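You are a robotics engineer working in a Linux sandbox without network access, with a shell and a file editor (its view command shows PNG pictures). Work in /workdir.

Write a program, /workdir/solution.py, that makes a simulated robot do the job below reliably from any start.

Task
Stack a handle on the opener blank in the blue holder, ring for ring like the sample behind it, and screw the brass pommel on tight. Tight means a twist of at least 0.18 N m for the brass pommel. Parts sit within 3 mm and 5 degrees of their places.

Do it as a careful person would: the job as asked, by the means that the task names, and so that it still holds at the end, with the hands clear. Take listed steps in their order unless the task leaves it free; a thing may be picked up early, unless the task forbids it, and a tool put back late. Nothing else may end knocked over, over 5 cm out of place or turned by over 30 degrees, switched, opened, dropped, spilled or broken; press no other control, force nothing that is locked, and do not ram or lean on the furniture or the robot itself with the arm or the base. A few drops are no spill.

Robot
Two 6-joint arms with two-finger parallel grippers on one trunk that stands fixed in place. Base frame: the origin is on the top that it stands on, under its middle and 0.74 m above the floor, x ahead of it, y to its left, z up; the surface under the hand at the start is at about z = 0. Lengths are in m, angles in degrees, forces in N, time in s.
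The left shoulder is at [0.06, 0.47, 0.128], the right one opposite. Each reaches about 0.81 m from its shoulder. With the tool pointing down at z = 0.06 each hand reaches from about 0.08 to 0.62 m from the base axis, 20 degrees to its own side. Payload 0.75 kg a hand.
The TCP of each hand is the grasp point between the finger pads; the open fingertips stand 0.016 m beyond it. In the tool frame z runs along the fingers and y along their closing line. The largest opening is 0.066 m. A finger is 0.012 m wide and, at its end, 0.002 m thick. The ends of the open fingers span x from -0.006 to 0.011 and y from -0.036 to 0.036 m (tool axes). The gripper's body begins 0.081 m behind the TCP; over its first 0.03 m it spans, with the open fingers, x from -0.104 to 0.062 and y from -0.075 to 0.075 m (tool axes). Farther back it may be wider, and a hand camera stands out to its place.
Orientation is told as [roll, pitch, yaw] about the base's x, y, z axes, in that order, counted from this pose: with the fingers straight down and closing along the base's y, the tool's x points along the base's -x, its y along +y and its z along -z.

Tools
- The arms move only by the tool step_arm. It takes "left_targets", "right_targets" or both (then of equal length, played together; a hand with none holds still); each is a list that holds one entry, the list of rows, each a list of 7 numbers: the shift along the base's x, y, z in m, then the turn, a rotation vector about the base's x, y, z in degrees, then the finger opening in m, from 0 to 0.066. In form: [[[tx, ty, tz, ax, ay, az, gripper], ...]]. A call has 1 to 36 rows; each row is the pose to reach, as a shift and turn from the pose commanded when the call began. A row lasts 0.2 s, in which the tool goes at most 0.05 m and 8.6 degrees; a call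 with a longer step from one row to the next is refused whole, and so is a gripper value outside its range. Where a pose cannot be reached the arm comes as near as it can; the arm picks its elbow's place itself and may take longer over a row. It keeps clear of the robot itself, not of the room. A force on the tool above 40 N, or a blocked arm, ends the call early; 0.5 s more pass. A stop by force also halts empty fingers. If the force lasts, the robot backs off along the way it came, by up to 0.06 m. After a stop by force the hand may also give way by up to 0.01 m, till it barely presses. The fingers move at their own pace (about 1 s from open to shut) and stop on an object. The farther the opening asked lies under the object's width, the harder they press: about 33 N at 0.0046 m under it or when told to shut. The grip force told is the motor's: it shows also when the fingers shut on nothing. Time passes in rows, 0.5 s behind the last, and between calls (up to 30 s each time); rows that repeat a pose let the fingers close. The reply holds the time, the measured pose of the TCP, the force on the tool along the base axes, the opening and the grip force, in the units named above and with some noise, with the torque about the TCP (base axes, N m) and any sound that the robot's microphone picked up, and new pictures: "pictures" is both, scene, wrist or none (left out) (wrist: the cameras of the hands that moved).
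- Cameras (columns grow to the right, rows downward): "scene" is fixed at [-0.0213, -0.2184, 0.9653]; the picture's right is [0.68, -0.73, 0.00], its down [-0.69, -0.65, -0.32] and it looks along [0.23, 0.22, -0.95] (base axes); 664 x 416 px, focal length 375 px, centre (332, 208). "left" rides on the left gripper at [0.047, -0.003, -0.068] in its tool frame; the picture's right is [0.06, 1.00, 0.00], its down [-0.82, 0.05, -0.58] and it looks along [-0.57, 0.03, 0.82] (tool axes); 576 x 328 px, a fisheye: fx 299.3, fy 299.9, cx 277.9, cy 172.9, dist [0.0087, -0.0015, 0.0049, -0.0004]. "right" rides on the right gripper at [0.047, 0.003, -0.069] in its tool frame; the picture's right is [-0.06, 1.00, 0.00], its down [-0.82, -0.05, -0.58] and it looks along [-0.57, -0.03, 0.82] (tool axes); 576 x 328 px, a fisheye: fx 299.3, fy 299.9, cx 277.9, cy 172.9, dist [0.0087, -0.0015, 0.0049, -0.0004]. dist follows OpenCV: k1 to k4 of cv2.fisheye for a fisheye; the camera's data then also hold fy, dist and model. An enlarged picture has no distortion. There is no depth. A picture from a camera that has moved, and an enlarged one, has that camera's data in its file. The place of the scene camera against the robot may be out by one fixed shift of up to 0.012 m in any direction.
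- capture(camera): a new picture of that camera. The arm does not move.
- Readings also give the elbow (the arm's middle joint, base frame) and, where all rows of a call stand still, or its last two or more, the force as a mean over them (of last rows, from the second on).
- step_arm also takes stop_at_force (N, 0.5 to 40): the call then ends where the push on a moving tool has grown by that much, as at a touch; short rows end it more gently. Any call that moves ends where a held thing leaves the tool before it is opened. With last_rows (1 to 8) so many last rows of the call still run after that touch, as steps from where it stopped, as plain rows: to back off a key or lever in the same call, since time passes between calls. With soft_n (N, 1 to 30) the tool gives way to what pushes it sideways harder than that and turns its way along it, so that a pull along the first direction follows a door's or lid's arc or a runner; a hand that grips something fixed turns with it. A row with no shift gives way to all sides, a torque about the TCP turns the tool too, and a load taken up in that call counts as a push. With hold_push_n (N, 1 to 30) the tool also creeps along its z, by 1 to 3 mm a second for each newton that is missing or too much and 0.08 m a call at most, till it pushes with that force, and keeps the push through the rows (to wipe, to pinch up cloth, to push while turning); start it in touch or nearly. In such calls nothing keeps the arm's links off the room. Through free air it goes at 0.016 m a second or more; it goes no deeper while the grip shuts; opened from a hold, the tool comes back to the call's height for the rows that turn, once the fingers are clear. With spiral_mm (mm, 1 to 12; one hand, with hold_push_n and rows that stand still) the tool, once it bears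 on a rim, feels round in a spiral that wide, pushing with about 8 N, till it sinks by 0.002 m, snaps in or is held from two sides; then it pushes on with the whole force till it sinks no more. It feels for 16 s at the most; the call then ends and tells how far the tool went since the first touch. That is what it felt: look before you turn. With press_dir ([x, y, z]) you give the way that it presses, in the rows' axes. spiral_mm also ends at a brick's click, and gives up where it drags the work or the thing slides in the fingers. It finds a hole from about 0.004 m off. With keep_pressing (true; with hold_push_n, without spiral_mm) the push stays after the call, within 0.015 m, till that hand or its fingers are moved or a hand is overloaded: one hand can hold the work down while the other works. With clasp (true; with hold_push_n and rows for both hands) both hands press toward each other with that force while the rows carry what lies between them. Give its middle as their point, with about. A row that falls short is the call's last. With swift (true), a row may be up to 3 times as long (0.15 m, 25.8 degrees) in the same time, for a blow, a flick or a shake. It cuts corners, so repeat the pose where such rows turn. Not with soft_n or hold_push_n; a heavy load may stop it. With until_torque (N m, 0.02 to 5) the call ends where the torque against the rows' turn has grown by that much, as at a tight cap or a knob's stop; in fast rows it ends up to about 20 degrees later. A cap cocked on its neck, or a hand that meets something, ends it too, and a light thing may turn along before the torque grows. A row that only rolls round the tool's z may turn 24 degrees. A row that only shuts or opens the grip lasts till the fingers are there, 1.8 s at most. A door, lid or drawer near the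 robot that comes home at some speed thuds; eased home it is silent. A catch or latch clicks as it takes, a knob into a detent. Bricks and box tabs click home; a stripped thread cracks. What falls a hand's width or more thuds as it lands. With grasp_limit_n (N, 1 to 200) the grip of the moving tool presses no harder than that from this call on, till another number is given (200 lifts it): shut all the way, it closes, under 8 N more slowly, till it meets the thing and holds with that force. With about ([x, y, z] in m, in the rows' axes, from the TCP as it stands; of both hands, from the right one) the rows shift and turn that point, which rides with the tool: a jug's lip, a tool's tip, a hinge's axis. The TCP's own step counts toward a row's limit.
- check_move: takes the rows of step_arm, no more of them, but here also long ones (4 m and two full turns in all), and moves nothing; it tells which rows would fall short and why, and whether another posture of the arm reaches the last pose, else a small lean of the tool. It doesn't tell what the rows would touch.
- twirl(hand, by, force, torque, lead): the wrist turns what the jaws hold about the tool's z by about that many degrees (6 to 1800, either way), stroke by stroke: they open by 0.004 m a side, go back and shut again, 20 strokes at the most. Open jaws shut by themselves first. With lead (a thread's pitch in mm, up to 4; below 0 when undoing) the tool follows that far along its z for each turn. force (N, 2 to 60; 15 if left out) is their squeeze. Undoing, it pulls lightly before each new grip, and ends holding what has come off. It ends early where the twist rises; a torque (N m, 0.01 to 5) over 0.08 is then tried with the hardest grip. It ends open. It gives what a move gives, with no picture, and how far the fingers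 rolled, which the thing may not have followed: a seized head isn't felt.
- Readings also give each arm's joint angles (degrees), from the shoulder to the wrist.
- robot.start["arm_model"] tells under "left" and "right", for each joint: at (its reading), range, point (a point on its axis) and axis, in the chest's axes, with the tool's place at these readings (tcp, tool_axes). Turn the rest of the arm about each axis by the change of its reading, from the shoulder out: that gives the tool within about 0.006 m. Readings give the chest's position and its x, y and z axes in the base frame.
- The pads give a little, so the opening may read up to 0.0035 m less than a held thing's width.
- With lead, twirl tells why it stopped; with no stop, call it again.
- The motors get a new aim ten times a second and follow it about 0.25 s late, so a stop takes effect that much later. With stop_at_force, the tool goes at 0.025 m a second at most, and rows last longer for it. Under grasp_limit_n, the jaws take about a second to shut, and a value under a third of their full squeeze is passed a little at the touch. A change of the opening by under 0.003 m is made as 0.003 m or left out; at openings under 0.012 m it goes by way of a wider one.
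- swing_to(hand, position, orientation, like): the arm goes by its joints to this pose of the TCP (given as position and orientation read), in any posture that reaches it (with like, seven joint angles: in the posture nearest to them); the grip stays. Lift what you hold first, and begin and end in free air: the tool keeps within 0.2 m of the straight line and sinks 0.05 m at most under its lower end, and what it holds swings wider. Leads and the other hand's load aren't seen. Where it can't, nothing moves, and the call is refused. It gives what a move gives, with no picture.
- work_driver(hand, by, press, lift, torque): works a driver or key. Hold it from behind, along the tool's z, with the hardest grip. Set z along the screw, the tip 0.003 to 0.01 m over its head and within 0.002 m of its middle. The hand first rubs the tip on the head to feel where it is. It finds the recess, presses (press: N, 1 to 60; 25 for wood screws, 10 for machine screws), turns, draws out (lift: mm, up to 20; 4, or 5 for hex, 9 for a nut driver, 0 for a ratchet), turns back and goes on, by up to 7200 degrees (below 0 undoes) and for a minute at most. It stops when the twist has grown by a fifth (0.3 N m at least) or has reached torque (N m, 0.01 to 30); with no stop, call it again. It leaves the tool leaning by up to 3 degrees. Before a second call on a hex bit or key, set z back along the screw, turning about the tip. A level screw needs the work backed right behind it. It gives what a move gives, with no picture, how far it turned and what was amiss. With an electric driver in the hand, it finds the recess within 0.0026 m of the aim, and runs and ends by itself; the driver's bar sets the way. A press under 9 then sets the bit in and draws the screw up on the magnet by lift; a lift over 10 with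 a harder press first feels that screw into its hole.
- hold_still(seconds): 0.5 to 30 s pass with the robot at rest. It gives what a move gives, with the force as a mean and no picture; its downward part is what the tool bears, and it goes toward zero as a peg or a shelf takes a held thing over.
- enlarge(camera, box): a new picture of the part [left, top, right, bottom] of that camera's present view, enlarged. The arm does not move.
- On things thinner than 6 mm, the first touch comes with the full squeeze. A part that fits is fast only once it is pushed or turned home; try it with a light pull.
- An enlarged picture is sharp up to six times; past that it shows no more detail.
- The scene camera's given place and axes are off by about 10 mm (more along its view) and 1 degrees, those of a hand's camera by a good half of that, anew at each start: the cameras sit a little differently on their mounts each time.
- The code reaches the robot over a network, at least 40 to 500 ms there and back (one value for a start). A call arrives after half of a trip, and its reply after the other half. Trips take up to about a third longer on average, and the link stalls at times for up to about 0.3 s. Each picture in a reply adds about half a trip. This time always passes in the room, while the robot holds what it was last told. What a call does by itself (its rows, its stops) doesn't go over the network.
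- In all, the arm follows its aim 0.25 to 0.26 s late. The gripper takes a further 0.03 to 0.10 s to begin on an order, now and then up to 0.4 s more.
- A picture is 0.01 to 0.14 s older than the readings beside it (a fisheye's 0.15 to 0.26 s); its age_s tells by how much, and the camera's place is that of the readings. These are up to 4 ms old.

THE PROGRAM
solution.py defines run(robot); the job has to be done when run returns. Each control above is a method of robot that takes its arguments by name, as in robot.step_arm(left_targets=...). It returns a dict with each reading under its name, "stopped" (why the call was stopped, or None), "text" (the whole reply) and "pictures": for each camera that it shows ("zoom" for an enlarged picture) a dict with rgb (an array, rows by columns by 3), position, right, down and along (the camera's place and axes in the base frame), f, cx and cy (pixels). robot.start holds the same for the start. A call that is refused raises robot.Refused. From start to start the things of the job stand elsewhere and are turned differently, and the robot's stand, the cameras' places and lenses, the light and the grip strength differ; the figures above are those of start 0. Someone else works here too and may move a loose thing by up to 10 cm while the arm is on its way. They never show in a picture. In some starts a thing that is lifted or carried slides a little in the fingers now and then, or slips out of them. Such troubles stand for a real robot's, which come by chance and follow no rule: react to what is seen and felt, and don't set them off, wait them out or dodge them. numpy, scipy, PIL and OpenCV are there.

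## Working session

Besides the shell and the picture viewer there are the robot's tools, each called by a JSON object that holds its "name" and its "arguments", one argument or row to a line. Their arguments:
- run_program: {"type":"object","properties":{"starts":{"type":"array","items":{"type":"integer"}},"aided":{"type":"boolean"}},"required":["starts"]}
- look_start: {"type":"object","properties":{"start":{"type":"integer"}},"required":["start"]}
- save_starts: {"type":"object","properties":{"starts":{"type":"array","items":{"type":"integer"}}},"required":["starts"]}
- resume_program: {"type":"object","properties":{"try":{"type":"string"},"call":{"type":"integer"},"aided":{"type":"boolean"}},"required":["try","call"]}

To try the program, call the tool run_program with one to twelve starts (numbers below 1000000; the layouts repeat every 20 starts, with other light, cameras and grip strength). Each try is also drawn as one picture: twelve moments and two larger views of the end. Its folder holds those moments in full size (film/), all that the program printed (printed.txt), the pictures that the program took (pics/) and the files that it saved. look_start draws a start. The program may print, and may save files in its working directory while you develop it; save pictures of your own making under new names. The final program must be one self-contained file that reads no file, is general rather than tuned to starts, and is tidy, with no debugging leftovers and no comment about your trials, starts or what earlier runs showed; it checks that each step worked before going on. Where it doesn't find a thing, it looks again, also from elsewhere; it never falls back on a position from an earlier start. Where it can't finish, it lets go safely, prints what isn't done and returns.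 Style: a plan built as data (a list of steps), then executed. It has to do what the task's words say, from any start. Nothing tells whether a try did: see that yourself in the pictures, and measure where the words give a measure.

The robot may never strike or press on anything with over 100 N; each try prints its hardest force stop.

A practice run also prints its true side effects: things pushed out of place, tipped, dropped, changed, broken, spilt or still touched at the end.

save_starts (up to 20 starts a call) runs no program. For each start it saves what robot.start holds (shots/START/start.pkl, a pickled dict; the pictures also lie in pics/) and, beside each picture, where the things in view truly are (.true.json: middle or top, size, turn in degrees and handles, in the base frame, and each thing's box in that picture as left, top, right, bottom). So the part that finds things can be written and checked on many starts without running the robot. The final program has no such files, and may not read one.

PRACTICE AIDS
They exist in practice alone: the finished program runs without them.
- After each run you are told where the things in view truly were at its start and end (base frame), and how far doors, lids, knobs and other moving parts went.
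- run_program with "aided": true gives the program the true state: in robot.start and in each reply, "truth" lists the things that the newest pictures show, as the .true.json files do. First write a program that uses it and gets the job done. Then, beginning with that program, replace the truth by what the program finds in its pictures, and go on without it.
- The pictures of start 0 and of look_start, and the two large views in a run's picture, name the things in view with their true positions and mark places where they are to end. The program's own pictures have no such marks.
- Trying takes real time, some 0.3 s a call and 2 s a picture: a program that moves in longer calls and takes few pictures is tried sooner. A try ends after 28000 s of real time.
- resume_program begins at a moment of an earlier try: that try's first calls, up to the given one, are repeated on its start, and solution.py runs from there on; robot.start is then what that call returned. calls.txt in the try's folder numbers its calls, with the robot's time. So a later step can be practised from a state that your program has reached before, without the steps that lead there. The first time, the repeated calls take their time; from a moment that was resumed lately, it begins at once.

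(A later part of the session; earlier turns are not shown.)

View /workdir/tmp/m.png

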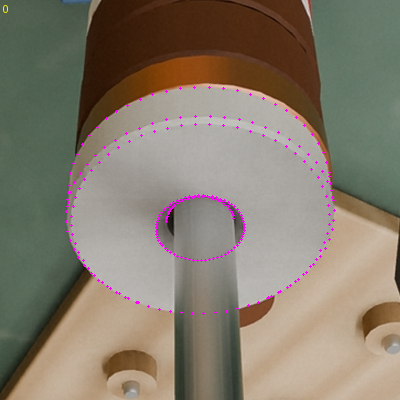

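```bash
cd /workdir; cat src/p0*.py src/p1*.py src/p2*.py src/p3*.py
```

```text
"""Stack the opener's handle like the sample and screw the pommel on.

Lengths are in metres and, unless a name says degrees, angles in radians.
A pose is a pair of a position and a rotation matrix, in the base frame.
"""
from collections import Counter
from contextlib import suppress
from copy import copy
from dataclasses import dataclass, field, replace
from functools import cached_property, lru_cache
from itertools import dropwhile, product

import cv2
import numpy as np
from scipy.optimize import least_squares
from scipy.spatial.transform import Rotation


# ---------------------------------------------------------------- geometry

UP = np.array([0.0, 0.0, 1.0])
TOOL_DOWN = np.diag([-1.0, 1.0, -1.0])
ORIGIN = (np.zeros(3), np.eye(3))


def norm(v):
    return float(np.linalg.norm(v))


def unit(v):
    return v / (np.linalg.norm(v, axis=-1, keepdims=True) + 1e-12)


def turn(vector):
    return Rotation.from_rotvec(vector).as_matrix()


def turn_of(matrix):
    return Rotation.from_matrix(matrix).as_rotvec()


def attitude(yaw_deg, tilt_deg):
    """The tool pointing down, its fingers tilted toward the given heading."""
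    angles = [0, -tilt_deg, yaw_deg]
    return Rotation.from_euler("xyz", angles, degrees=True).as_matrix() @ TOOL_DOWN


def heading(v):
    return float(np.degrees(np.arctan2(v[1], v[0])))


def degrees_between(a, b):
    return float(np.degrees(np.arccos(np.clip(unit(a) @ unit(b), -1, 1))))


def swing(a, b):
    """The smallest rotation that takes direction a to direction b."""
    axis = np.cross(a, b)
    if norm(axis) < 1e-9:
        axis = np.cross(a, [0.6, 0.8, 0.0])
    return turn(unit(axis) * np.radians(degrees_between(a, b)))


def compose(a, b):
    return a[0] + a[1] @ b[0], a[1] @ b[1]


def invert(a):
    return -a[1].T @ a[0], a[1].T


def place(pose, points):
    return pose[0] + np.asarray(points) @ pose[1].T


def shifted(pose, shift):
    return pose[0] + shift, pose[1]


def nudged(pose, twist):
    return pose[0] + twist[:3], turn(twist[3:]) @ pose[1]


def difference(a, b):
    """The shift and turn that take pose b to pose a."""
    return np.r_[a[0] - b[0], turn_of(a[1] @ b[1].T)]


def standing(x, y, yaw=0.0, z=0.0):
    return np.array([x, y, z], float), turn(UP * yaw)


def circle(radius, z=0.0):
    angle = np.arange(24) * np.pi / 12
    return np.c_[radius * np.cos(angle), radius * np.sin(angle), np.full(24, z)]


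# An outline is a pair of arrays: points on a body's visible edges, and the
# edges' directions there. The eye is given in the body's own frame.

def join(outlines):
    return tuple(np.vstack(part) for part in zip(*outlines))


def segment(a, b, step):
    a, b = np.array(a, float), np.array(b, float)
    count = max(1, round(norm(b - a) / step))
    along = (np.arange(count)[:, None] + 0.5) / count
    return a + (b - a) * along, np.tile(unit(b - a), (count, 1))


def box_outline(low, high, eye, step):
    corners = np.array([low, high], float)
    facing = np.array([eye < corners[0], eye > corners[1]])
    lines = []
    for axis, s, t in product(range(3), (0, 1), (0, 1)):
        i, j = (axis + 1) % 3, (axis + 2) % 3
        if facing[s, i] or facing[t, j]:
            ends = corners.copy()
            ends[:, i], ends[:, j] = corners[s, i], corners[t, j]
            lines.append(segment(*ends, step))
    return join(lines)


def turned_outline(profile, eye, step, creases=(), count=64):
    """Outline of a turned body; its profile lists (radius, height) upward."""
    profile = np.array(profile, float)
    angle = np.arange(count) * 2 * np.pi / count
    out = np.c_[np.cos(angle), np.sin(angle), np.zeros(count)]
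    run = np.diff(profile, axis=0)
    normal = unit(np.c_[run[:, 1], -run[:, 0]])
    level = normal[:, 0] * profile[:-1, 0] + normal[:, 1] * (profile[:-1, 1] - eye[2])
    facing = normal[:, :1] * (out @ eye) > level[:, None]
    lines = []
    for k in range(1, len(profile) - 1):
        seen = facing[k - 1] | facing[k] if k in creases else facing[k - 1] != facing[k]
        lines.append((profile[k, 0] * out[seen] + profile[k, 1] * UP, np.cross(UP, out[seen])))
    for k, spread in enumerate(normal[:, 0] * norm(eye[:2])):
        if abs(level[k]) < spread and norm(run[k]) > 0.7 * step:
            for side in (-1, 1):
                at = np.arctan2(eye[1], eye[0]) + side * np.arccos(level[k] / spread)
                ends = [(r * np.cos(at), r * np.sin(at), z) for r, z in profile[k:k + 2]]
                lines.append(segment(*ends, step))
    return join(lines)


# ---------------------------------------------------------------- pictures

@dataclass
class Fit:
    """A body's pose in a picture, and how well its edges bear that out."""
    pose: tuple
    information: np.ndarray
    support: float
    weaker_half: float
    seen: float


class View:
    """A picture together with the lens and the place of its camera."""

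    def __init__(self, picture, pose=None):
        self.image = picture["rgb"].astype(np.float32)
        self.size = np.array(self.image.shape[1::-1])
        self.focal = np.array([picture["f"], picture.get("fy", picture["f"])], float)
        self.centre = np.array([picture["cx"], picture["cy"]], float)
        self.fisheye = picture["dist"] if picture.get("model") == "fisheye" else None
        axes = np.array([picture["right"], picture["down"], picture["along"]]).T
        told = np.array(picture["position"], float), Rotation.from_matrix(axes).as_matrix()
        self.pose = pose or told
        self.covered = np.zeros(self.image.shape[:2], np.uint8)
        self._grain = {}

    @cached_property
    def yellowness(self):
        """The same view showing how yellow things are: brass stands out even where it mirrors the table."""
        red, green, blue = cv2.split(cv2.GaussianBlur(self.image, (0, 0), 0.6) + 20)
        other = copy(self)
        other.image, other._grain = np.dstack([80 * np.log((red + green) / 2 / blue), 0.3 * red]), {}
        return other

    def pixels(self, points):
        """Pixels of points that are given in the camera's frame."""
        if self.fisheye is None:
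            flat = points[..., :2] / np.maximum(points[..., 2:], 1e-4)
        else:
            off_axis = np.hypot(points[..., 0], points[..., 1]) + 1e-12
            angle = np.arctan2(off_axis, points[..., 2])
            bent = angle * np.polyval([*self.fisheye[::-1], 1], np.minimum(angle, 1.5) ** 2)
            flat = points[..., :2] * (bent / off_axis)[..., None]
        return flat * self.focal + self.centre

    def project(self, points):
        return self.pixels((np.asarray(points) - self.pose[0]) @ self.pose[1])

    def scale(self, point):
        """Pixels per metre at a point."""
        return self.focal[0] / norm(point - self.pose[0])

    def is_close_to(self, point):
        return norm(point - self.pose[0]) < 0.2

    def sample(self, pixels, image=None, blend=cv2.INTER_LINEAR):
        image = self.image if image is None else image
        grid = np.clip(pixels, -9, 9999).astype(np.float32).reshape(-1, pixels.shape[-2], 2)
        values = cv2.remap(image, grid, None, blend, borderMode=cv2.BORDER_REPLICATE)
        return values.reshape(*pixels.shape[:-1], -1)

    def shows(self, pixels):
        inside = ((pixels > 3) & (pixels < self.size - 4)).all(-1)
        return inside & (self.sample(pixels, self.covered, cv2.INTER_NEAREST)[..., 0] == 0)

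    def cover(self, points, margin, farthest=9.0):
        """Mark what the hull of these points hides, as far as it lies before the camera and within this depth."""
        points = (points - self.pose[0]) @ self.pose[1]
        for depth, side in ((0.02, 1), (farthest, -1)):
            kept = side * (points[:, 2] - depth) > 0
            cuts = [a + (b - a) * (depth - a[2]) / (b[2] - a[2]) for a, b in product(points[kept], points[~kept])]
            points = np.vstack([points[kept], *cuts])
        if len(points):
            hull = cv2.convexHull(self.pixels(points).astype(np.int32))
            cv2.fillConvexPoly(self.covered, hull, 1)
            cv2.polylines(self.covered, [hull], True, 1, max(1, int(2 * margin)))

    def trace(self, outline, pose):
        """An outline's offsets from the body's origin, pixels and normals."""
        points, tangents = outline(place(invert(pose), self.pose[0]))
        offsets, tangents = points @ pose[1].T, tangents @ pose[1].T
        pixels = self.project(pose[0] + offsets)
        along = unit(self.project(pose[0] + offsets + 1e-4 * tangents) - pixels)
        return offsets, pixels, np.c_[-along[:, 1], along[:, 0]]

    def edges(self, pixels, normals, reach):
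        """Distance along each normal to the likeliest edge, and its strength."""
        stride = max(0.5, reach / 12)
        steps = np.arange(-reach - 3 * stride, reach + 3.1 * stride, stride)
        across = pixels[:, None] + steps[None, :, None] * normals[:, None]
        along = np.c_[normals[:, 1], -normals[:, 0]][:, None]
        strip = sum(self.sample(across + k * along, blend=cv2.INTER_CUBIC) for k in (-1, 0, 1)) / 3
        slope = np.linalg.norm(strip[:, 4:] - strip[:, :-4], axis=2) / 2
        steps, inner = steps[3:-3], slope[:, 1:-1]
        peak = (inner >= slope[:, :-2]) & (inner > slope[:, 2:])
        best = (np.sqrt(inner) * peak * np.exp(-0.8 * (steps / reach) ** 2)).argmax(1)
        row = np.arange(len(best))
        before, at, after = (slope[row, best + k] for k in range(3))
        between = 0.5 * (before - after) / np.minimum(before - 2 * at + after, -1e-6)
        found = peak[row, best] & (at > 1.5) & self.shows(pixels)
        return (np.where(found, steps[best] + stride * between, 0),
                np.where(found, np.minimum(at / 12, 1), 0))

    def fit(self, outline, pose, spread, prior=None):
        """Pull an outline onto the picture's edges; spread bounds shift and turn."""
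        prior = prior or pose
        stiffness = np.diag(1 / np.square(spread))
        scale = self.scale(pose[0])
        fine = max(2, 0.00045 * scale)
        for reach in [*np.geomspace(max(8, 0.003 * scale), fine, 6), fine]:
            offsets, pixels, normals = self.trace(outline, pose)
            distance, strength = self.edges(pixels, normals, reach)
            moved = self.project(pose[0] + offsets + 1e-5 * np.eye(3)[:, None]) - pixels
            slope = (moved * normals).sum(2).T / 1e-5
            slope = np.c_[slope, np.cross(offsets, slope)]
            twist, pull = np.zeros(6), stiffness @ difference(prior, pose)
            for _ in range(4):
                left = distance - slope @ twist
                weight = strength / (1 + (3 * left / reach) ** 2) ** 2 * min(1, 2 * fine / reach) ** 2
                information = slope.T @ (slope * weight[:, None])
                twist = np.linalg.solve(information + stiffness, slope.T @ (weight * distance) + pull)
            pose = nudged(pose, twist)
        seen = self.shows(pixels)
        borne = np.sqrt(strength) * np.exp(-2 * ((distance - slope @ twist) / fine) ** 2)
        halves = (pixels - pixels.mean(0)) @ circle(1)[:, :2].T > 0
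        weaker_half = ((borne @ halves + 1) / (np.float32(seen) @ halves + 1)).min()
        return Fit(pose, information, borne.sum() / max(seen.sum(), 1), weaker_half, seen.mean())

    def grain(self, shrink):
        """The direction of the edge at each pixel, as a doubled angle."""
        if shrink not in self._grain:
            small = cv2.resize(self.image, None, fx=1 / shrink, fy=1 / shrink, interpolation=cv2.INTER_AREA)
            self._grain[shrink] = edge_grain(small, 1.0) * (self.covered[::shrink, ::shrink, None] == 0)[
                :small.shape[0], :small.shape[1]]
        return self._grain[shrink]

    def align(self, outline, pose, within):
        """Slide an outline across the picture to where it meets most edges."""
        shrink = 2 if self.scale(pose[0]) < 6000 else 4
        _, pixels, normals = self.trace(outline, pose)
        span = int(within * self.scale(pose[0]) / shrink) + 2
        grain = self.grain(shrink)
        cells = np.round((pixels + 0.5) / shrink - 0.5).astype(int)
        keep = ((cells >= -span) & (cells < np.array(grain.shape[1::-1]) + span)).all(1)
        if keep.sum() < 8:
            return pose, 0.0
        cells, normals = cells[keep], normals[keep]
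        low, high = cells.min(0), cells.max(0) + 1
        stamp = np.zeros((*(high - low)[::-1], 2), np.float32)
        np.add.at(stamp, tuple((cells - low).T[::-1]), doubled(normals))
        grain = cv2.copyMakeBorder(grain, *[2 * span] * 4, cv2.BORDER_CONSTANT)
        grain = grain[low[1] + span:high[1] + 3 * span, low[0] + span:high[0] + 3 * span]
        score = cv2.matchTemplate(grain, stamp, cv2.TM_CCORR)
        shift = (np.array(np.unravel_index(score.argmax(), score.shape)[::-1]) - span) * shrink
        sight = unit(pose[0] - self.pose[0])
        sideways = np.linalg.svd(sight[None])[2][1:]
        slope = (self.project(pose[0] + 1e-3 * sideways) - self.project(pose[0])).T / 1e-3
        return shifted(pose, np.linalg.solve(slope, shift) @ sideways), score.max() / len(keep)

    def fits_near(self, outline, pose, spread, within, depths=(0, 0.005, -0.005)):
        """Fits of an outline begun at a pose, and round it at several distances from the camera."""
        sight = unit(pose[0] - self.pose[0])
        starts = [self.align(outline, shifted(pose, depth * sight), within)[0] for depth in depths]
        return [self.fit(outline, start, spread) for start in (pose, *starts)]


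def best_of(fits):
    return max(fits, key=lambda fit: fit.support)


def doubled(normals):
    return np.stack([normals[..., 0] ** 2 - normals[..., 1] ** 2, 2 * normals[..., 0] * normals[..., 1]], -1)


def edge_grain(image, blur):
    smooth = cv2.GaussianBlur(image, (0, 0), blur)
    slopes = np.stack([cv2.Sobel(smooth, -1, 1, 0), cv2.Sobel(smooth, -1, 0, 1)], -1) / 8
    grain = doubled(slopes).sum(2)
    return grain / (np.linalg.norm(grain, axis=2, keepdims=True) + 30)


# ---------------------------------------------------------------- the arm's linkage

JOINTS = [0, 1, 3, 4, 5, 6]
FLANGE = turn([0, -np.pi / 2, 0]) @ TOOL_DOWN


@dataclass(frozen=True)
class Linkage:
    """Closed-form kinematics of one arm. Each method takes one case or rows of them."""
    shoulder: np.ndarray
    upper: float
    fore: float
    hand: float
    bend: float
    offsets: np.ndarray

    @classmethod
    def from_model(cls, model, chest):
        points = np.array(model["point"])[JOINTS]
        upper = points[2] - points[1]
        lean = np.arctan2(upper @ np.cross(model["axis"][1], UP), upper[2])
        return cls(points[1] + chest, norm(upper), norm(points[4] - points[2]),
                   norm(model["tcp"] - points[4]), lean - np.radians(model["at"][1]), np.zeros(6))

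    def frames(self, q):
        """The elbow, the wrist and the tool's attitude."""
        q = q + self.offsets
        lean, pitch = q[..., 1:2] + self.bend, q[..., 1:2] + q[..., 2:3] - np.pi / 2
        out = np.stack([np.cos(q[..., 0]), np.sin(q[..., 0]), 0 * q[..., 0]], -1)
        elbow = self.shoulder + self.upper * (np.sin(lean) * out + np.cos(lean) * UP)
        wrist = elbow + self.fore * (np.cos(pitch) * out - np.sin(pitch) * UP)
        forearm = Rotation.from_euler("ZY", np.concatenate([q[..., :1], pitch], -1))
        return elbow, wrist, (forearm * Rotation.from_euler("XYX", q[..., 3:])).as_matrix() @ FLANGE

    def forward(self, q):
        _, wrist, axes = self.frames(q)
        return wrist + self.hand * axes[..., 2], axes

    def inverse(self, pose):
        """Joint angles for a pose; out of reach, the elbow is straight."""
        position, axes = pose
        wrist = position - self.hand * axes[..., 2] - self.shoulder
        out, up = np.hypot(wrist[..., 0], wrist[..., 1]), wrist[..., 2]
        span = np.hypot(out, up)
        spread = (self.upper ** 2 + span ** 2 - self.fore ** 2) / (2 * self.upper * span)
        lean = np.arctan2(out, up) - np.arccos(np.clip(spread, -1, 1))
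        pitch = np.arctan2(self.upper * np.cos(lean) - up, out - self.upper * np.sin(lean))
        base, lift = np.arctan2(wrist[..., 1], wrist[..., 0]), lean - self.bend
        forearm = Rotation.from_euler("ZY", np.stack([base, pitch], -1))
        hand = (forearm.inv() * Rotation.from_matrix(axes @ FLANGE.T)).as_euler("XYX")
        return np.concatenate([np.stack([base, lift, pitch + np.pi / 2 - lift], -1), hand], -1) - self.offsets

    def jacobian(self, q, point):
        """How a point of the tool shifts and turns with each joint."""
        positions, axes = self.forward(q + 1e-6 * np.eye(7, 6, -1))
        positions = positions + axes @ point
        return np.c_[positions[1:] - positions[0], turn_of(axes[1:] @ axes[0].T)].T / 1e-6
```

```bash
cd /workdir; cat src/p4*.py src/p5*.py
```

```text
# ---------------------------------------------------------------- what the things look like

RADIUS = 0.013
POMMEL, SLEEVE = "brass pommel", "maple sleeve"
HEIGHT = {
    "brass ferrule": 0.011, "black spacer": 0.005, "white spacer": 0.005, "red spacer": 0.005,
    "blue spacer": 0.005, "green spacer": 0.005, "yellow spacer": 0.005, "copper ring": 0.005,
    "leather washer": 0.009, SLEEVE: 0.020, POMMEL: 0.018,
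}
METALS = ("brass ferrule", "copper ring", POMMEL)

BOARD_HALF, BOARD_TOP, PEDESTAL_TOP = 0.087, 0.009, 0.017
PEGS = np.array([(x, y, PEDESTAL_TOP) for x, y in product((-0.058, 0, 0.058), repeat=2)])
SHOULDER_TOP, ROD_TOP = 0.076, 0.1915

# A tone is a hue in degrees, a saturation and a log brightness against the table's.
# Each surface has a range of each: glare makes it paler and brighter.
ANY_HUE = (-60, 300)
SURFACES = {
    "table": ((80, 150), (0.11, 0.3), (-0.4, 0.25)),
    "wood": ((27, 37), (0.2, 0.45), (0.4, 0.8)),
    "holder": ((203, 213), (0.35, 0.65), (-0.3, 0.4)),
    "brass": ((35, 42), (0.5, 0.95), (0.1, 0.65)),
    "pale": (ANY_HUE, (0, 0.13), (0.05, 1)),
    "grey": (ANY_HUE, (0, 0.1), (-0.8, -0.1)),
    "dark": (ANY_HUE, (0, 0.3), (-3, -1.05)),
}
FACES = {
    "brass ferrule": ((35, 40), (0.1, 0.92), (0.33, 0.8)),
    "black spacer": (ANY_HUE, (0, 0.25), (-1.1, -0.15)),
    "white spacer": (ANY_HUE, (0, 0.12), (0.58, 0.9)),
    "red spacer": ((3, 10), (0.42, 0.95), (0.48, 0.8)),
    "blue spacer": ((211, 218), (0.35, 0.85), (0.35, 0.62)),
    "green spacer": ((112, 130), (0.24, 0.6), (0.28, 0.5)),
    "yellow spacer": ((38, 42), (0.45, 0.8), (0.62, 0.9)),
    "copper ring": ((19, 25), (0.12, 0.85), (0.4, 0.86)),
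    "leather washer": ((19, 24), (0.5, 0.76), (-0.1, 0.3)),
    SLEEVE: ((30, 35), (0.2, 0.4), (0.52, 0.8)),
    POMMEL: ((35, 41), (0.45, 0.87), (0.25, 0.68)),
}
FLANKS = {
    "brass ferrule": ((34, 49), (0.8, 1), (-0.3, 0.6)),
    "black spacer": (ANY_HUE, (0, 0.62), (-2, -0.6)),
    "white spacer": (ANY_HUE, (0, 0.32), (0.15, 0.9)),
    "red spacer": ((4, 13), (0.75, 1), (-0.35, 0.65)),
    "blue spacer": ((209, 227), (0.3, 0.95), (-0.6, 0.45)),
    "green spacer": ((82, 130), (0.48, 0.85), (-0.8, 0.4)),
    "yellow spacer": ((38, 44), (0.62, 0.9), (0.4, 0.85)),
    "copper ring": ((21, 28), (0.62, 0.92), (0.15, 0.62)),
    "leather washer": ((21, 26), (0.64, 0.84), (-1.1, 0)),
    SLEEVE: ((32, 38), (0.38, 0.78), (-0.45, 0.8)),
    POMMEL: ((35, 59), (0.55, 1), (-0.8, 0.6)),
}
POMMEL_BASE = ((33, 42), (0.05, 0.95), (0.1, 0.85))
ANY_SIDE = {kind: [(min(face[0], flank[0]), max(face[1], flank[1])) for face, flank in zip(FACES[kind], FLANKS[kind])]
            for kind in HEIGHT}
# Tones that give a part away from afar, and those of the table, the holder and the wood in light or shade.
PATCHES = {**ANY_SIDE, "white spacer": (ANY_HUE, (0, 0.14), (0.45, 0.9)), "brass ferrule": ANY_SIDE[POMMEL],
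           "copper ring": ((19, 27), (0.5, 0.92), (0.25, 0.86))}
GROUNDS = (((60, 160), (0.11, 0.5), (-1.3, 0.25)), ((195, 211), (0.3, 0.8), (-2, 0.4)),
           ((27, 38), (0.2, 0.62), (-0.7, 0.8)))
# The usual colours of the table and of the flanks in a finished handle, where the metals mirror the table.
TABLE_COLOUR = np.array([82, 100, 79])
STACKED_COLOURS = {
    "brass ferrule": (105, 78, 8), "black spacer": (27, 25, 22), "white spacer": (200, 197, 188),
    "red spacer": (167, 20, 3), "blue spacer": (12, 80, 145), "green spacer": (45, 120, 42),
    "yellow spacer": (220, 160, 12), "copper ring": (113, 60, 13), "leather washer": (87, 46, 19),
    SLEEVE: (188, 154, 103), POMMEL: (129, 96, 18),
}


def tone_of(rgb, level):
    hsv = cv2.cvtColor(np.float32(rgb).reshape(-1, 1, 3) + 4, cv2.COLOR_RGB2HSV).reshape(np.shape(rgb))
    return np.stack([(hsv[..., 0] + 60) % 360 - 60, hsv[..., 1], np.log(hsv[..., 2].clip(1)) - level], -1)


def outside(values, low, high):
    return np.abs(values - np.clip(values, low, high))


def misfit(tones, ranges):
    """How far these tones lie outside a surface's ranges; the hue of a pale tone says little."""
    hue, saturation, brightness = (outside(tones[..., k], *ranges[k]) for k in range(3))
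    hue = np.radians(np.minimum(hue, 70)) * tones[..., 1]
    return (hue / 0.03) ** 2 + (saturation / 0.05) ** 2 + (brightness / 0.1) ** 2


def table_pixels(view):
    """Colours from a wide picture that belong to the table top."""
    colours = view.image[::3, ::3]
    tones = tone_of(colours, 0)
    green = (np.abs(tones[..., 0] - 130) < 50) & (tones[..., 1] > 0.08)
    return colours[green if green.any() else ~green]


def table_level(view):
    """Log brightness of the table top in a wide picture."""
    return float(np.median(tone_of(table_pixels(view), 0)[:, 2]))


def part_outline(kind):
    half, rim = HEIGHT[kind] / 2, RADIUS - 0.00004
    if kind == POMMEL:
        dome = [(0.0129, 0.001), (0.0125, 0.003), (0.0117, 0.0047), (0.0098, 0.0066), (0.007, 0.008), (0.0035, 0.0088)]
        profile, creases = [(0.003, 0.001 - half), (0.0038, -half), (0.0128, -half), *dome, (0, half)], (1, 2)
    else:
        upper = [(rim, half - 0.0005), (rim - 0.0005, half), (0.0043, half), (0.0033, half - 0.001)]
        profile = [(0.0033, 0), *[(r, -z) for r, z in upper[::-1]], *upper, (0.0033, 0)]
        creases = (2, 3, 4, 5, 6, 7)

    def outline(eye):
        points, tangents = turned_outline(profile, eye, 0.001, creases)
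        keep = (np.hypot(*points.T[:2]) > 0.006) | (points[:, 2] * np.sign(eye[2]) > 0)
        return points[keep], tangents[keep]
    return outline


def tip_outline(bare):
    """The rod's threaded end, of which this length stands out of the stack."""
    profile = [(0, -0.03), (0.00285, -0.03), (0.00285, -0.0106), (0.003, -0.0104), (0.003, -0.0015), (0.002, 0), (0, 0)]

    def outline(eye):
        points, tangents = turned_outline(profile, eye, 0.0005, creases=(2, 5), count=40)
        keep = points[:, 2] > -min(0.022, bare - 0.001)
        return points[keep], tangents[keep]
    return outline


def board_outline(eye):
    return box_outline((-BOARD_HALF, -BOARD_HALF, 0), (BOARD_HALF, BOARD_HALF, BOARD_TOP), eye, 0.003)


def holder_outline(eye):
    return join([box_outline((-0.03, -0.05, 0), (0.03, 0.05, 0.008), eye, 0.002),
                 box_outline((-0.015, -0.031, 0.008), (0.015, 0.031, 0.03), eye, 0.002)])


def sample_outline(eye):
    label = [(-0.0356, -0.05, 0.003), (-0.0356, 0.05, 0.003), (-0.0284, 0.05, 0.03), (-0.0284, -0.05, 0.03)]
    return join([*(segment(label[k - 1], label[k], 0.003) for k in range(4)),
                 box_outline((0.0305, -0.04, 0.008), (0.0335, 0.04, 0.223), eye, 0.004),
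                 turned_outline([(0, SHOULDER_TOP), (RADIUS, SHOULDER_TOP), (RADIUS, 0.19)], eye, 0.002)])


def lattice(xs, ys, zs):
    return np.array(list(product(xs, ys, zs)), float)


def rim(half_x, half_y, z):
    steps = (-0.8, -0.4, 0, 0.4, 0.8)
    return np.vstack([lattice((-half_x, half_x), np.multiply(steps, half_y), [z]),
                      lattice(np.multiply(steps, half_x), (-half_y, half_y), [z])])


@dataclass(frozen=True)
class Fixture:
    """A large thing: its edges, and groups of points with the surfaces that may show there."""
    name: str
    outline: object
    symmetry_deg: int
    pattern: tuple
    least_score: float


BOARD = Fixture("board", board_outline, 90, (
    (rim(0.08, 0.08, BOARD_TOP), ("wood",)),
    (lattice((-0.029, 0.029), (-0.029, 0.029), [BOARD_TOP]), ("wood",)),
    (rim(0.098, 0.098, BOARD_TOP), ("table", "holder", "pale"))), 0.42)
HOLDER = Fixture("holder", holder_outline, 180, (
    (rim(0.024, 0.044, 0.008), ("holder",)),
    (rim(0.039, 0.059, 0.008), ("table", "wood", "pale"))), 0.45)
SAMPLE = Fixture("sample", sample_outline, 360, (
    (lattice([-0.032], (-0.044, -0.038, 0.038, 0.044), [0.016]), ("pale",)),
    (lattice((-0.005, 0.008), (-0.042, -0.036, 0.036, 0.042), [0.008]), ("dark",)),
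    (lattice([0.03], (-0.032, -0.024, 0.024, 0.032), (0.1, 0.15, 0.21)), ("pale", "grey")),
    (lattice([0.03], (-0.05, 0.05), (0.1, 0.15, 0.21)), ("table", "wood", "dark")),
    (lattice((-0.005, 0.005), (-0.005, 0.005), [0.19]), ("brass", "wood"))), 0.3)


# ---------------------------------------------------------------- finding things in a picture

WORK_AREA = np.array([(-0.25, -0.6), (0.75, 0.6)])
# Gains for red, green and blue, one of which should undo a camera's colour cast.
TINTS = ((1, 1, 1), (1.08, 1, 0.92), (0.92, 1, 1.08), (1.06, 1, 1.06), (0.94, 1, 0.94))


class Grid:
    """A grid on the table onto which pictures are laid out flat."""

    def __init__(self, area, cell):
        self.low, self.cell = area[0], cell
        self.xs, self.ys = (np.arange(low, high, cell) for low, high in area.T)

    def pixels(self, view, z):
        x, y = np.meshgrid(self.xs, self.ys, indexing="ij")
        return view.project(np.stack([x, y, np.full_like(x, z)], -1))

    def point(self, index, z):
        return np.r_[self.low + self.cell * np.array(index), z]


def pattern_scores(view, tones, fixture, grid, yaws):
    """How well a fixture's surfaces agree with a picture's tones, for each heading and each place on a grid."""
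    surfaces = np.argmin([misfit(tones, ranges) for ranges in SURFACES.values()], axis=0)
    layers, border = {}, 36
    for points, names in fixture.pattern:
        wanted = np.isin(surfaces, [list(SURFACES).index(name) for name in names]).astype(np.float32)
        for z in np.unique(points[:, 2]):
            pixels = grid.pixels(view, z)
            layer = view.sample(pixels, wanted)[..., 0] * view.shows(pixels)
            layers[names, z] = np.pad(cv2.GaussianBlur(layer, (0, 0), 0.8), border)
    rows, columns = len(grid.xs), len(grid.ys)
    scores = np.ones((len(yaws), rows, columns), np.float32)
    for score, yaw in zip(scores, yaws):
        for points, names in fixture.pattern:
            cells = np.round(points @ turn(UP * yaw).T / grid.cell).astype(int) + border
            score *= sum(layers[names, z][i:i + rows, j:j + columns]
                         for (i, j, _), z in zip(cells, points[:, 2])) / len(points)
    return scores


def find_fixture(view, level, fixture, count=1, near=None):
    """Poses of up to count such fixtures that the picture shows, best first; if a pose is given, only like it."""
    grid, allowed, scores = Grid(WORK_AREA, 0.004), True, 0
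    yaws = np.radians(np.arange(0, fixture.symmetry_deg, 6 if fixture.symmetry_deg < 360 else 10))
    if near is not None:
        yaws = np.radians(heading(near[1][:, 0]) + np.arange(-42, 43, 6))
        allowed = np.hypot(grid.xs[:, None] - near[0][0], grid.ys - near[0][1]) < 0.12
    for tint in TINTS:
        tones = tone_of(view.image * tint, level)
        scores = np.maximum(scores, allowed * pattern_scores(view, tones, fixture, grid, yaws))
        if scores.max() > 0.62:
            break
    found = []
    while len(found) < count and scores.max() > fixture.least_score:
        k, i, j = np.unravel_index(scores.argmax(), scores.shape)
        found.append(standing(*grid.point((i, j), 0)[:2], yaws[k]))
        scores[:, max(0, i - 30):i + 30, max(0, j - 30):j + 30] = 0
    return found
```

```bash
cd /workdir; cat src/p6*.py
```

```text
# ---------------------------------------------------------------- the arm

class Setback(Exception):
    """A step went wrong in a way that another attempt may mend."""


class Halt(Setback):
    """A move ended early, or without its load."""


class Impasse(Setback):
    """Further attempts would be in vain."""


WIDE_OPEN = 0.066
FINGERTIP = 0.0158
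COMFORT = np.radians([(-165, 165), (-95, 64), (23, 168), (-150, 150), (10, 121), (-165, 165)])


def finger_section(back):
    """A finger's extent this far behind its tip: least x, most x and thickness."""
    return -0.0016 - 0.113 * back, 0.0092 + 0.197 * back, 0.002 + 0.42 * back


def finger_points(gap, side):
    points = []
    for back in (0, 0.006, 0.014, 0.024, 0.036, 0.05, 0.066):
        low, high, thick = finger_section(back)
        points.append(lattice(np.linspace(low, high, 3), side * (gap / 2 + np.array([0, thick])), [FINGERTIP - back]))
    return np.vstack(points)


def finger_outline(gap):
    lines = []
    for side in (-1, 1):
        near, far = (np.array([x, side * gap / 2, FINGERTIP]) for x in finger_section(0)[1::-1])
        lines += [segment(near, near + [0.0059, side * 0.0133, -0.03], 0.0015), segment(near, far, 0.001),
                  segment(far, far + [-0.0034, 0, -0.03], 0.0015)]
    return lambda eye: join(lines)


# Balls (x, y, z, radius) in the tool's frame round the rail, the cameras and the wrist.
GRIPPER_BALLS = np.array(
    [(x, y, -0.1, 0.024) for x in (-0.012, 0.012) for y in np.linspace(-0.056, 0.056, 5)]
    + [(0.048, 0, -0.078, 0.018), (0.045, 0, -0.1, 0.02), (-0.05, 0, -0.108, 0.03), (-0.08, 0, -0.108, 0.03),
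       (-0.095, 0, -0.135, 0.032), (-0.05, 0, -0.15, 0.032)]
    + [(0, 0, z, 0.043) for z in (-0.14, -0.17, -0.2)])


class Arm:
    """One arm with its camera. It learns how far it truly stands from its readings."""

    # Joint offsets, shoulder shift, link lengths, and the camera's shift and turn.
    ERROR_SPREAD = np.r_[np.radians([1.5] * 6), [0.003] * 3, [0.002] * 2, [0.0005] * 3, np.radians([0.3] * 3)]

    def __init__(self, robot, side):
        self.robot, self.side = robot, side
        model = robot.start["arm_model"][side]
        self.told = self.linkage = Linkage.from_model(model, np.array(robot.start["chest position"]))
        axes, points = np.array(model["axis"])[JOINTS], np.array(model["point"])[JOINTS]
        self.senses = np.sign([axes[0, 2], 1, 1, axes[3] @ (points[4] - points[2]), 1, axes[5] @ model["tool_axes"][2]])
        self.opening = WIDE_OPEN
        self.load = None
        self.drift = np.zeros(3)
        self.rod_drift = None
        self.knocks = 0
        self.read(robot.start)
        self.aim = self.told.forward(self.q)
        self.lens = View(robot.start["pictures"][side])
        self.level = table_level(self.lens)
        self.mount = self.seat = compose(invert(self.told.forward(self.q)), self.lens.pose)
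        self.home = self.told.inverse((self.told.shoulder + [0.22, 0, 0.18], TOOL_DOWN))

    def read(self, reply):
        q = np.radians(reply[f"{self.side}_joint angles"])[JOINTS] * self.senses
        rest = reply[f"{self.side}_position"] - self.told.forward(q)[0]
        self.q = q + np.linalg.pinv(self.told.jacobian(q, ORIGIN[0])[:3]) @ rest
        self.gap = reply[f"{self.side}_finger_gap"]
        self.twist = -float(reply[f"{self.side}_wrist_torque"] @ self.told.forward(self.q)[1][:, 2])

    def with_errors(self, errors):
        told = self.told
        return (replace(told, offsets=errors[:6], shoulder=told.shoulder + errors[6:9],
                        upper=told.upper + errors[9], fore=told.fore + errors[10]),
                nudged(self.seat, errors[11:]))

    def seat_camera(self, view):
        """Find the camera's true place on the gripper from the open fingers in its picture."""
        view.pose, fingers = self.mount, finger_outline(self.gap)
        starts = [view.align(fingers, shifted(ORIGIN, depth * self.mount[1][:, 2]), 0.018)[0]
                  for depth in np.arange(-0.016, 0.017, 0.004)]
        best = best_of(view.fit(fingers, pose, [0.01] * 3 + [0.005] * 3) for pose in starts)
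        if best.support < 0.5:
            return False
        self.mount = self.seat = compose(invert(best.pose), self.mount)
        return True

    @property
    def tool(self):
        return self.linkage.forward(self.q)

    @property
    def camera(self):
        return compose(self.tool, self.mount)

    @property
    def parked(self):
        return np.abs(self.q - self.home).max() < np.radians(12)

    def bearing(self, point):
        return heading(point - self.linkage.shoulder)

    @staticmethod
    def can_take(q):
        return ((q > COMFORT[:, 0]) & (q < COMFORT[:, 1])).all(-1)

    def body(self, q, gap, load=None):
        """Balls that make up the arm at these joint angles: their centres and radii."""
        fingers = np.vstack([finger_points(gap, side) for side in (-1, 1)])
        balls = np.vstack([np.c_[fingers, np.zeros(len(fingers))], GRIPPER_BALLS,
                           *([] if load is None else [np.r_[load.pose[0], 0.016]])])
        elbow, wrist, axes = self.linkage.frames(np.atleast_2d(q))
        hand = wrist[:, None] + (balls[:, :3] + self.linkage.hand * UP) @ axes.transpose(0, 2, 1)
        links = elbow[:, None] + np.linspace(0, 0.8, 5)[:, None] * (wrist - elbow)[:, None]
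        return np.concatenate([hand, links], 1), np.r_[balls[:, 3], [0.05] * 5]

    def look(self, point, half_width):
        """An enlarged picture round a point, this many camera pixels to each side."""
        self.lens.pose = self.camera
        centre = np.clip(self.lens.project(point), half_width, self.lens.size - half_width)
        box = [int(edge) for edge in (*(centre - half_width), *(centre + half_width))]
        return self.view(self.robot.enlarge(camera=self.side, box=box)["pictures"]["zoom"])

    def view(self, picture):
        view = View(picture, self.camera)
        for side in (-1, 1):
            view.cover(place(self.tool, finger_points(self.gap, side)[:36]), 0)
        return view

    def trail(self, q):
        """How far beyond each joint its aim has to lie to move it down, and up, against weight and friction."""
        _, wrist, axes = self.told.frames(q)
        out = np.array([np.cos(q[0]), np.sin(q[0]), 0])
        hand = self.told.hand * axes[:, 2] @ out
        reach = (wrist - self.told.shoulder) @ out + hand / 2
        sag = [0, 0.18 - 3.2 * reach, -0.33, 0, 0.03 - 2.2 * hand, 0]
        slack = [0.14, 0.31 + 1.62 * reach, 0.45, 0.12, 0.2 + 0.7 * abs(hand), 0.13]
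        return np.radians(sag + np.outer((-1, 1), slack))

    def anchor(self):
        """Give the arm a known aim, at which it stays where it is."""
        aim = self.told.forward(self.q + self.trail(self.q).mean(0))
        angles = Rotation.from_matrix(aim[1] @ TOOL_DOWN).as_euler("xyz", degrees=True)
        like = np.insert(np.degrees(self.q * self.senses), 2, 0)
        self.aim = self.told.forward(self.q)
        with suppress(self.robot.Refused):
            reply = self.robot.swing_to(hand=self.side, position=aim[0].tolist(), orientation=angles.tolist(),
                                        like=like.tolist())
            self.read(reply)
            self.aim = self.told.forward(self.q) if reply["stopped"] else aim

    def send(self, rows, **limits):
        """Play rows of shifts and turns that count from the present aim."""
        targets = [[*map(float, row[:3]), *map(float, np.degrees(row[3:])), self.opening] for row in rows]
        reply = self.robot.step_arm(**{f"{self.side}_targets": [targets]}, **limits)
        self.aim = nudged(self.aim, rows[-1])
        self.read(reply)
        if reply["stopped"]:
            self.anchor()
            self.knocks += "force" in reply["stopped"]
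            raise (Halt if self.knocks < 6 else Impasse)(reply["stopped"])
        if self.load is not None and self.gap < 0.02:
            raise Halt(f"the {self.load.kind} has left the fingers")

    def play(self, path, hold=0, insist=0.0):
        """Go through these joint angles, a row each; a joint that stuck gets up to insist more of a lead."""
        path = [*path, *[path[-1]] * hold]
        q, lead = self.q, self.told.inverse(self.aim) - self.q
        while path:
            rows = [np.zeros(6)]
            while path and len(rows) < 32 and norm(rows[-1][3:]) < 2.5:
                target = path.pop(0)
                down, up = self.trail(target)
                down, up = lead.clip(down - insist, down), lead.clip(up, up + insist)
                q, lead = target, np.clip(lead + (target - q) * (up - down) / np.radians(0.08), down, up)
                row = difference(self.told.forward(q + lead), self.aim)
                step = row - rows[-1]
                pieces = int(max(norm(step[:3]) / 0.048, norm(step[3:]) / np.radians(8.3))) + 1
                rows += list(np.linspace(rows[-1], row, pieces + 1)[1:])
            self.send(rows[1:])

    def roll(self, angle, pace_deg, **limits):
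        """Turn the last joint alone, by at most this much a row."""
        count = int(np.degrees(abs(angle)) / pace_deg) + 1
        self.send(np.linspace(np.zeros(6), np.r_[0, 0, 0, angle * self.aim[1][:, 2]], count + 1)[1:], **limits)

    def paced(self, dense, step):
        """Joint angles a row apart along a closely given way, easing off at both ends."""
        positions, axes = self.linkage.forward(dense)
        turns = np.linalg.norm(turn_of(axes[1:] @ axes[:-1].transpose(0, 2, 1)), axis=1)
        shifts = np.linalg.norm(np.diff(positions, axis=0), axis=1)
        effort = np.max([shifts, turns / 3.1, np.abs(np.diff(dense, axis=0)).max(1) / 3.75], axis=0) / step
        clock = np.r_[0, np.cumsum(effort + 1e-9)]
        paces = np.r_[0.5, np.ones(max(0, int(np.ceil(clock[-1] - 1.3)))), 0.55, 0.25]
        times = np.cumsum(paces) / paces.sum() * clock[-1]
        return np.stack([np.interp(times, clock, joint) for joint in dense.T], 1)

    def along(self, bends):
        """Rows that turn the joints evenly from one set of angles to the next."""
        return self.paced(np.vstack([np.linspace(a, b, 20) for a, b in zip(bends, bends[1:])]), 0.04)

    def slide(self, *goals, step=0.012):
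        """Take the tool through these poses in straight lines."""
        poses = [nudged(start, share * difference(goal, start))
                 for start, goal in zip([self.tool, *goals], goals) for share in np.linspace(0, 1, 9)]
        self.play(self.paced(np.array([self.linkage.inverse(pose) for pose in poses]), step))

    def steer(self, goal, point):
        """A short step that puts a point of the tool right; it spares the stiff shoulder a small turn."""
        change = self.linkage.inverse(goal) - self.q
        lead = self.told.inverse(self.aim) - self.q - self.trail(self.q).mean(0)
        if abs(change[1]) < np.radians(0.8 if change[1] * lead[1] <= 0 else 0.15):
            weight = np.array([1, 1, 0.5, 0.04, 0.04, 0.04])
            slope = self.linkage.jacobian(self.q, point) * weight[:, None] * [1, 0, 1, 1, 1, 1]
            wanted = np.r_[place(goal, point) - place(self.tool, point), turn_of(goal[1] @ self.tool[1].T)]
            change = np.linalg.lstsq(slope, wanted * weight, rcond=None)[0]
        self.play([self.q + change], insist=np.radians(0.25))

    def miss(self, goal, point):
        return place(self.tool, point) - place(goal, point)

    def settle(self, goal, point, sideways, upward):
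        """Steer until a point of the tool is this near its goal; tell whether it is."""
        for attempt in range(7):
            miss, lenience = self.miss(goal, point), 1 + 0.15 * attempt
            if norm(miss[:2]) < sideways * lenience and abs(miss[2]) < upward * lenience:
                return True
            if attempt < 6:
                self.steer(goal, point)
        return False

    def jaws(self, opening):
        self.opening = opening
        self.send([np.zeros(6)])

    def lifted(self, q, height):
        """The nearest joint angles with the tool at least this high."""
        position, axes = self.linkage.forward(q)
        if position[2] >= height:
            return q
        inward = unit((self.linkage.shoulder - position) * [1, 1, 0])
        for back in np.arange(0, 0.15, 0.015):
            raised = self.linkage.inverse((np.r_[position[:2], height] + back * inward, axes))
            if raised[2] > np.radians(32):
                break
        return raised if self.can_take(raised) else q
```

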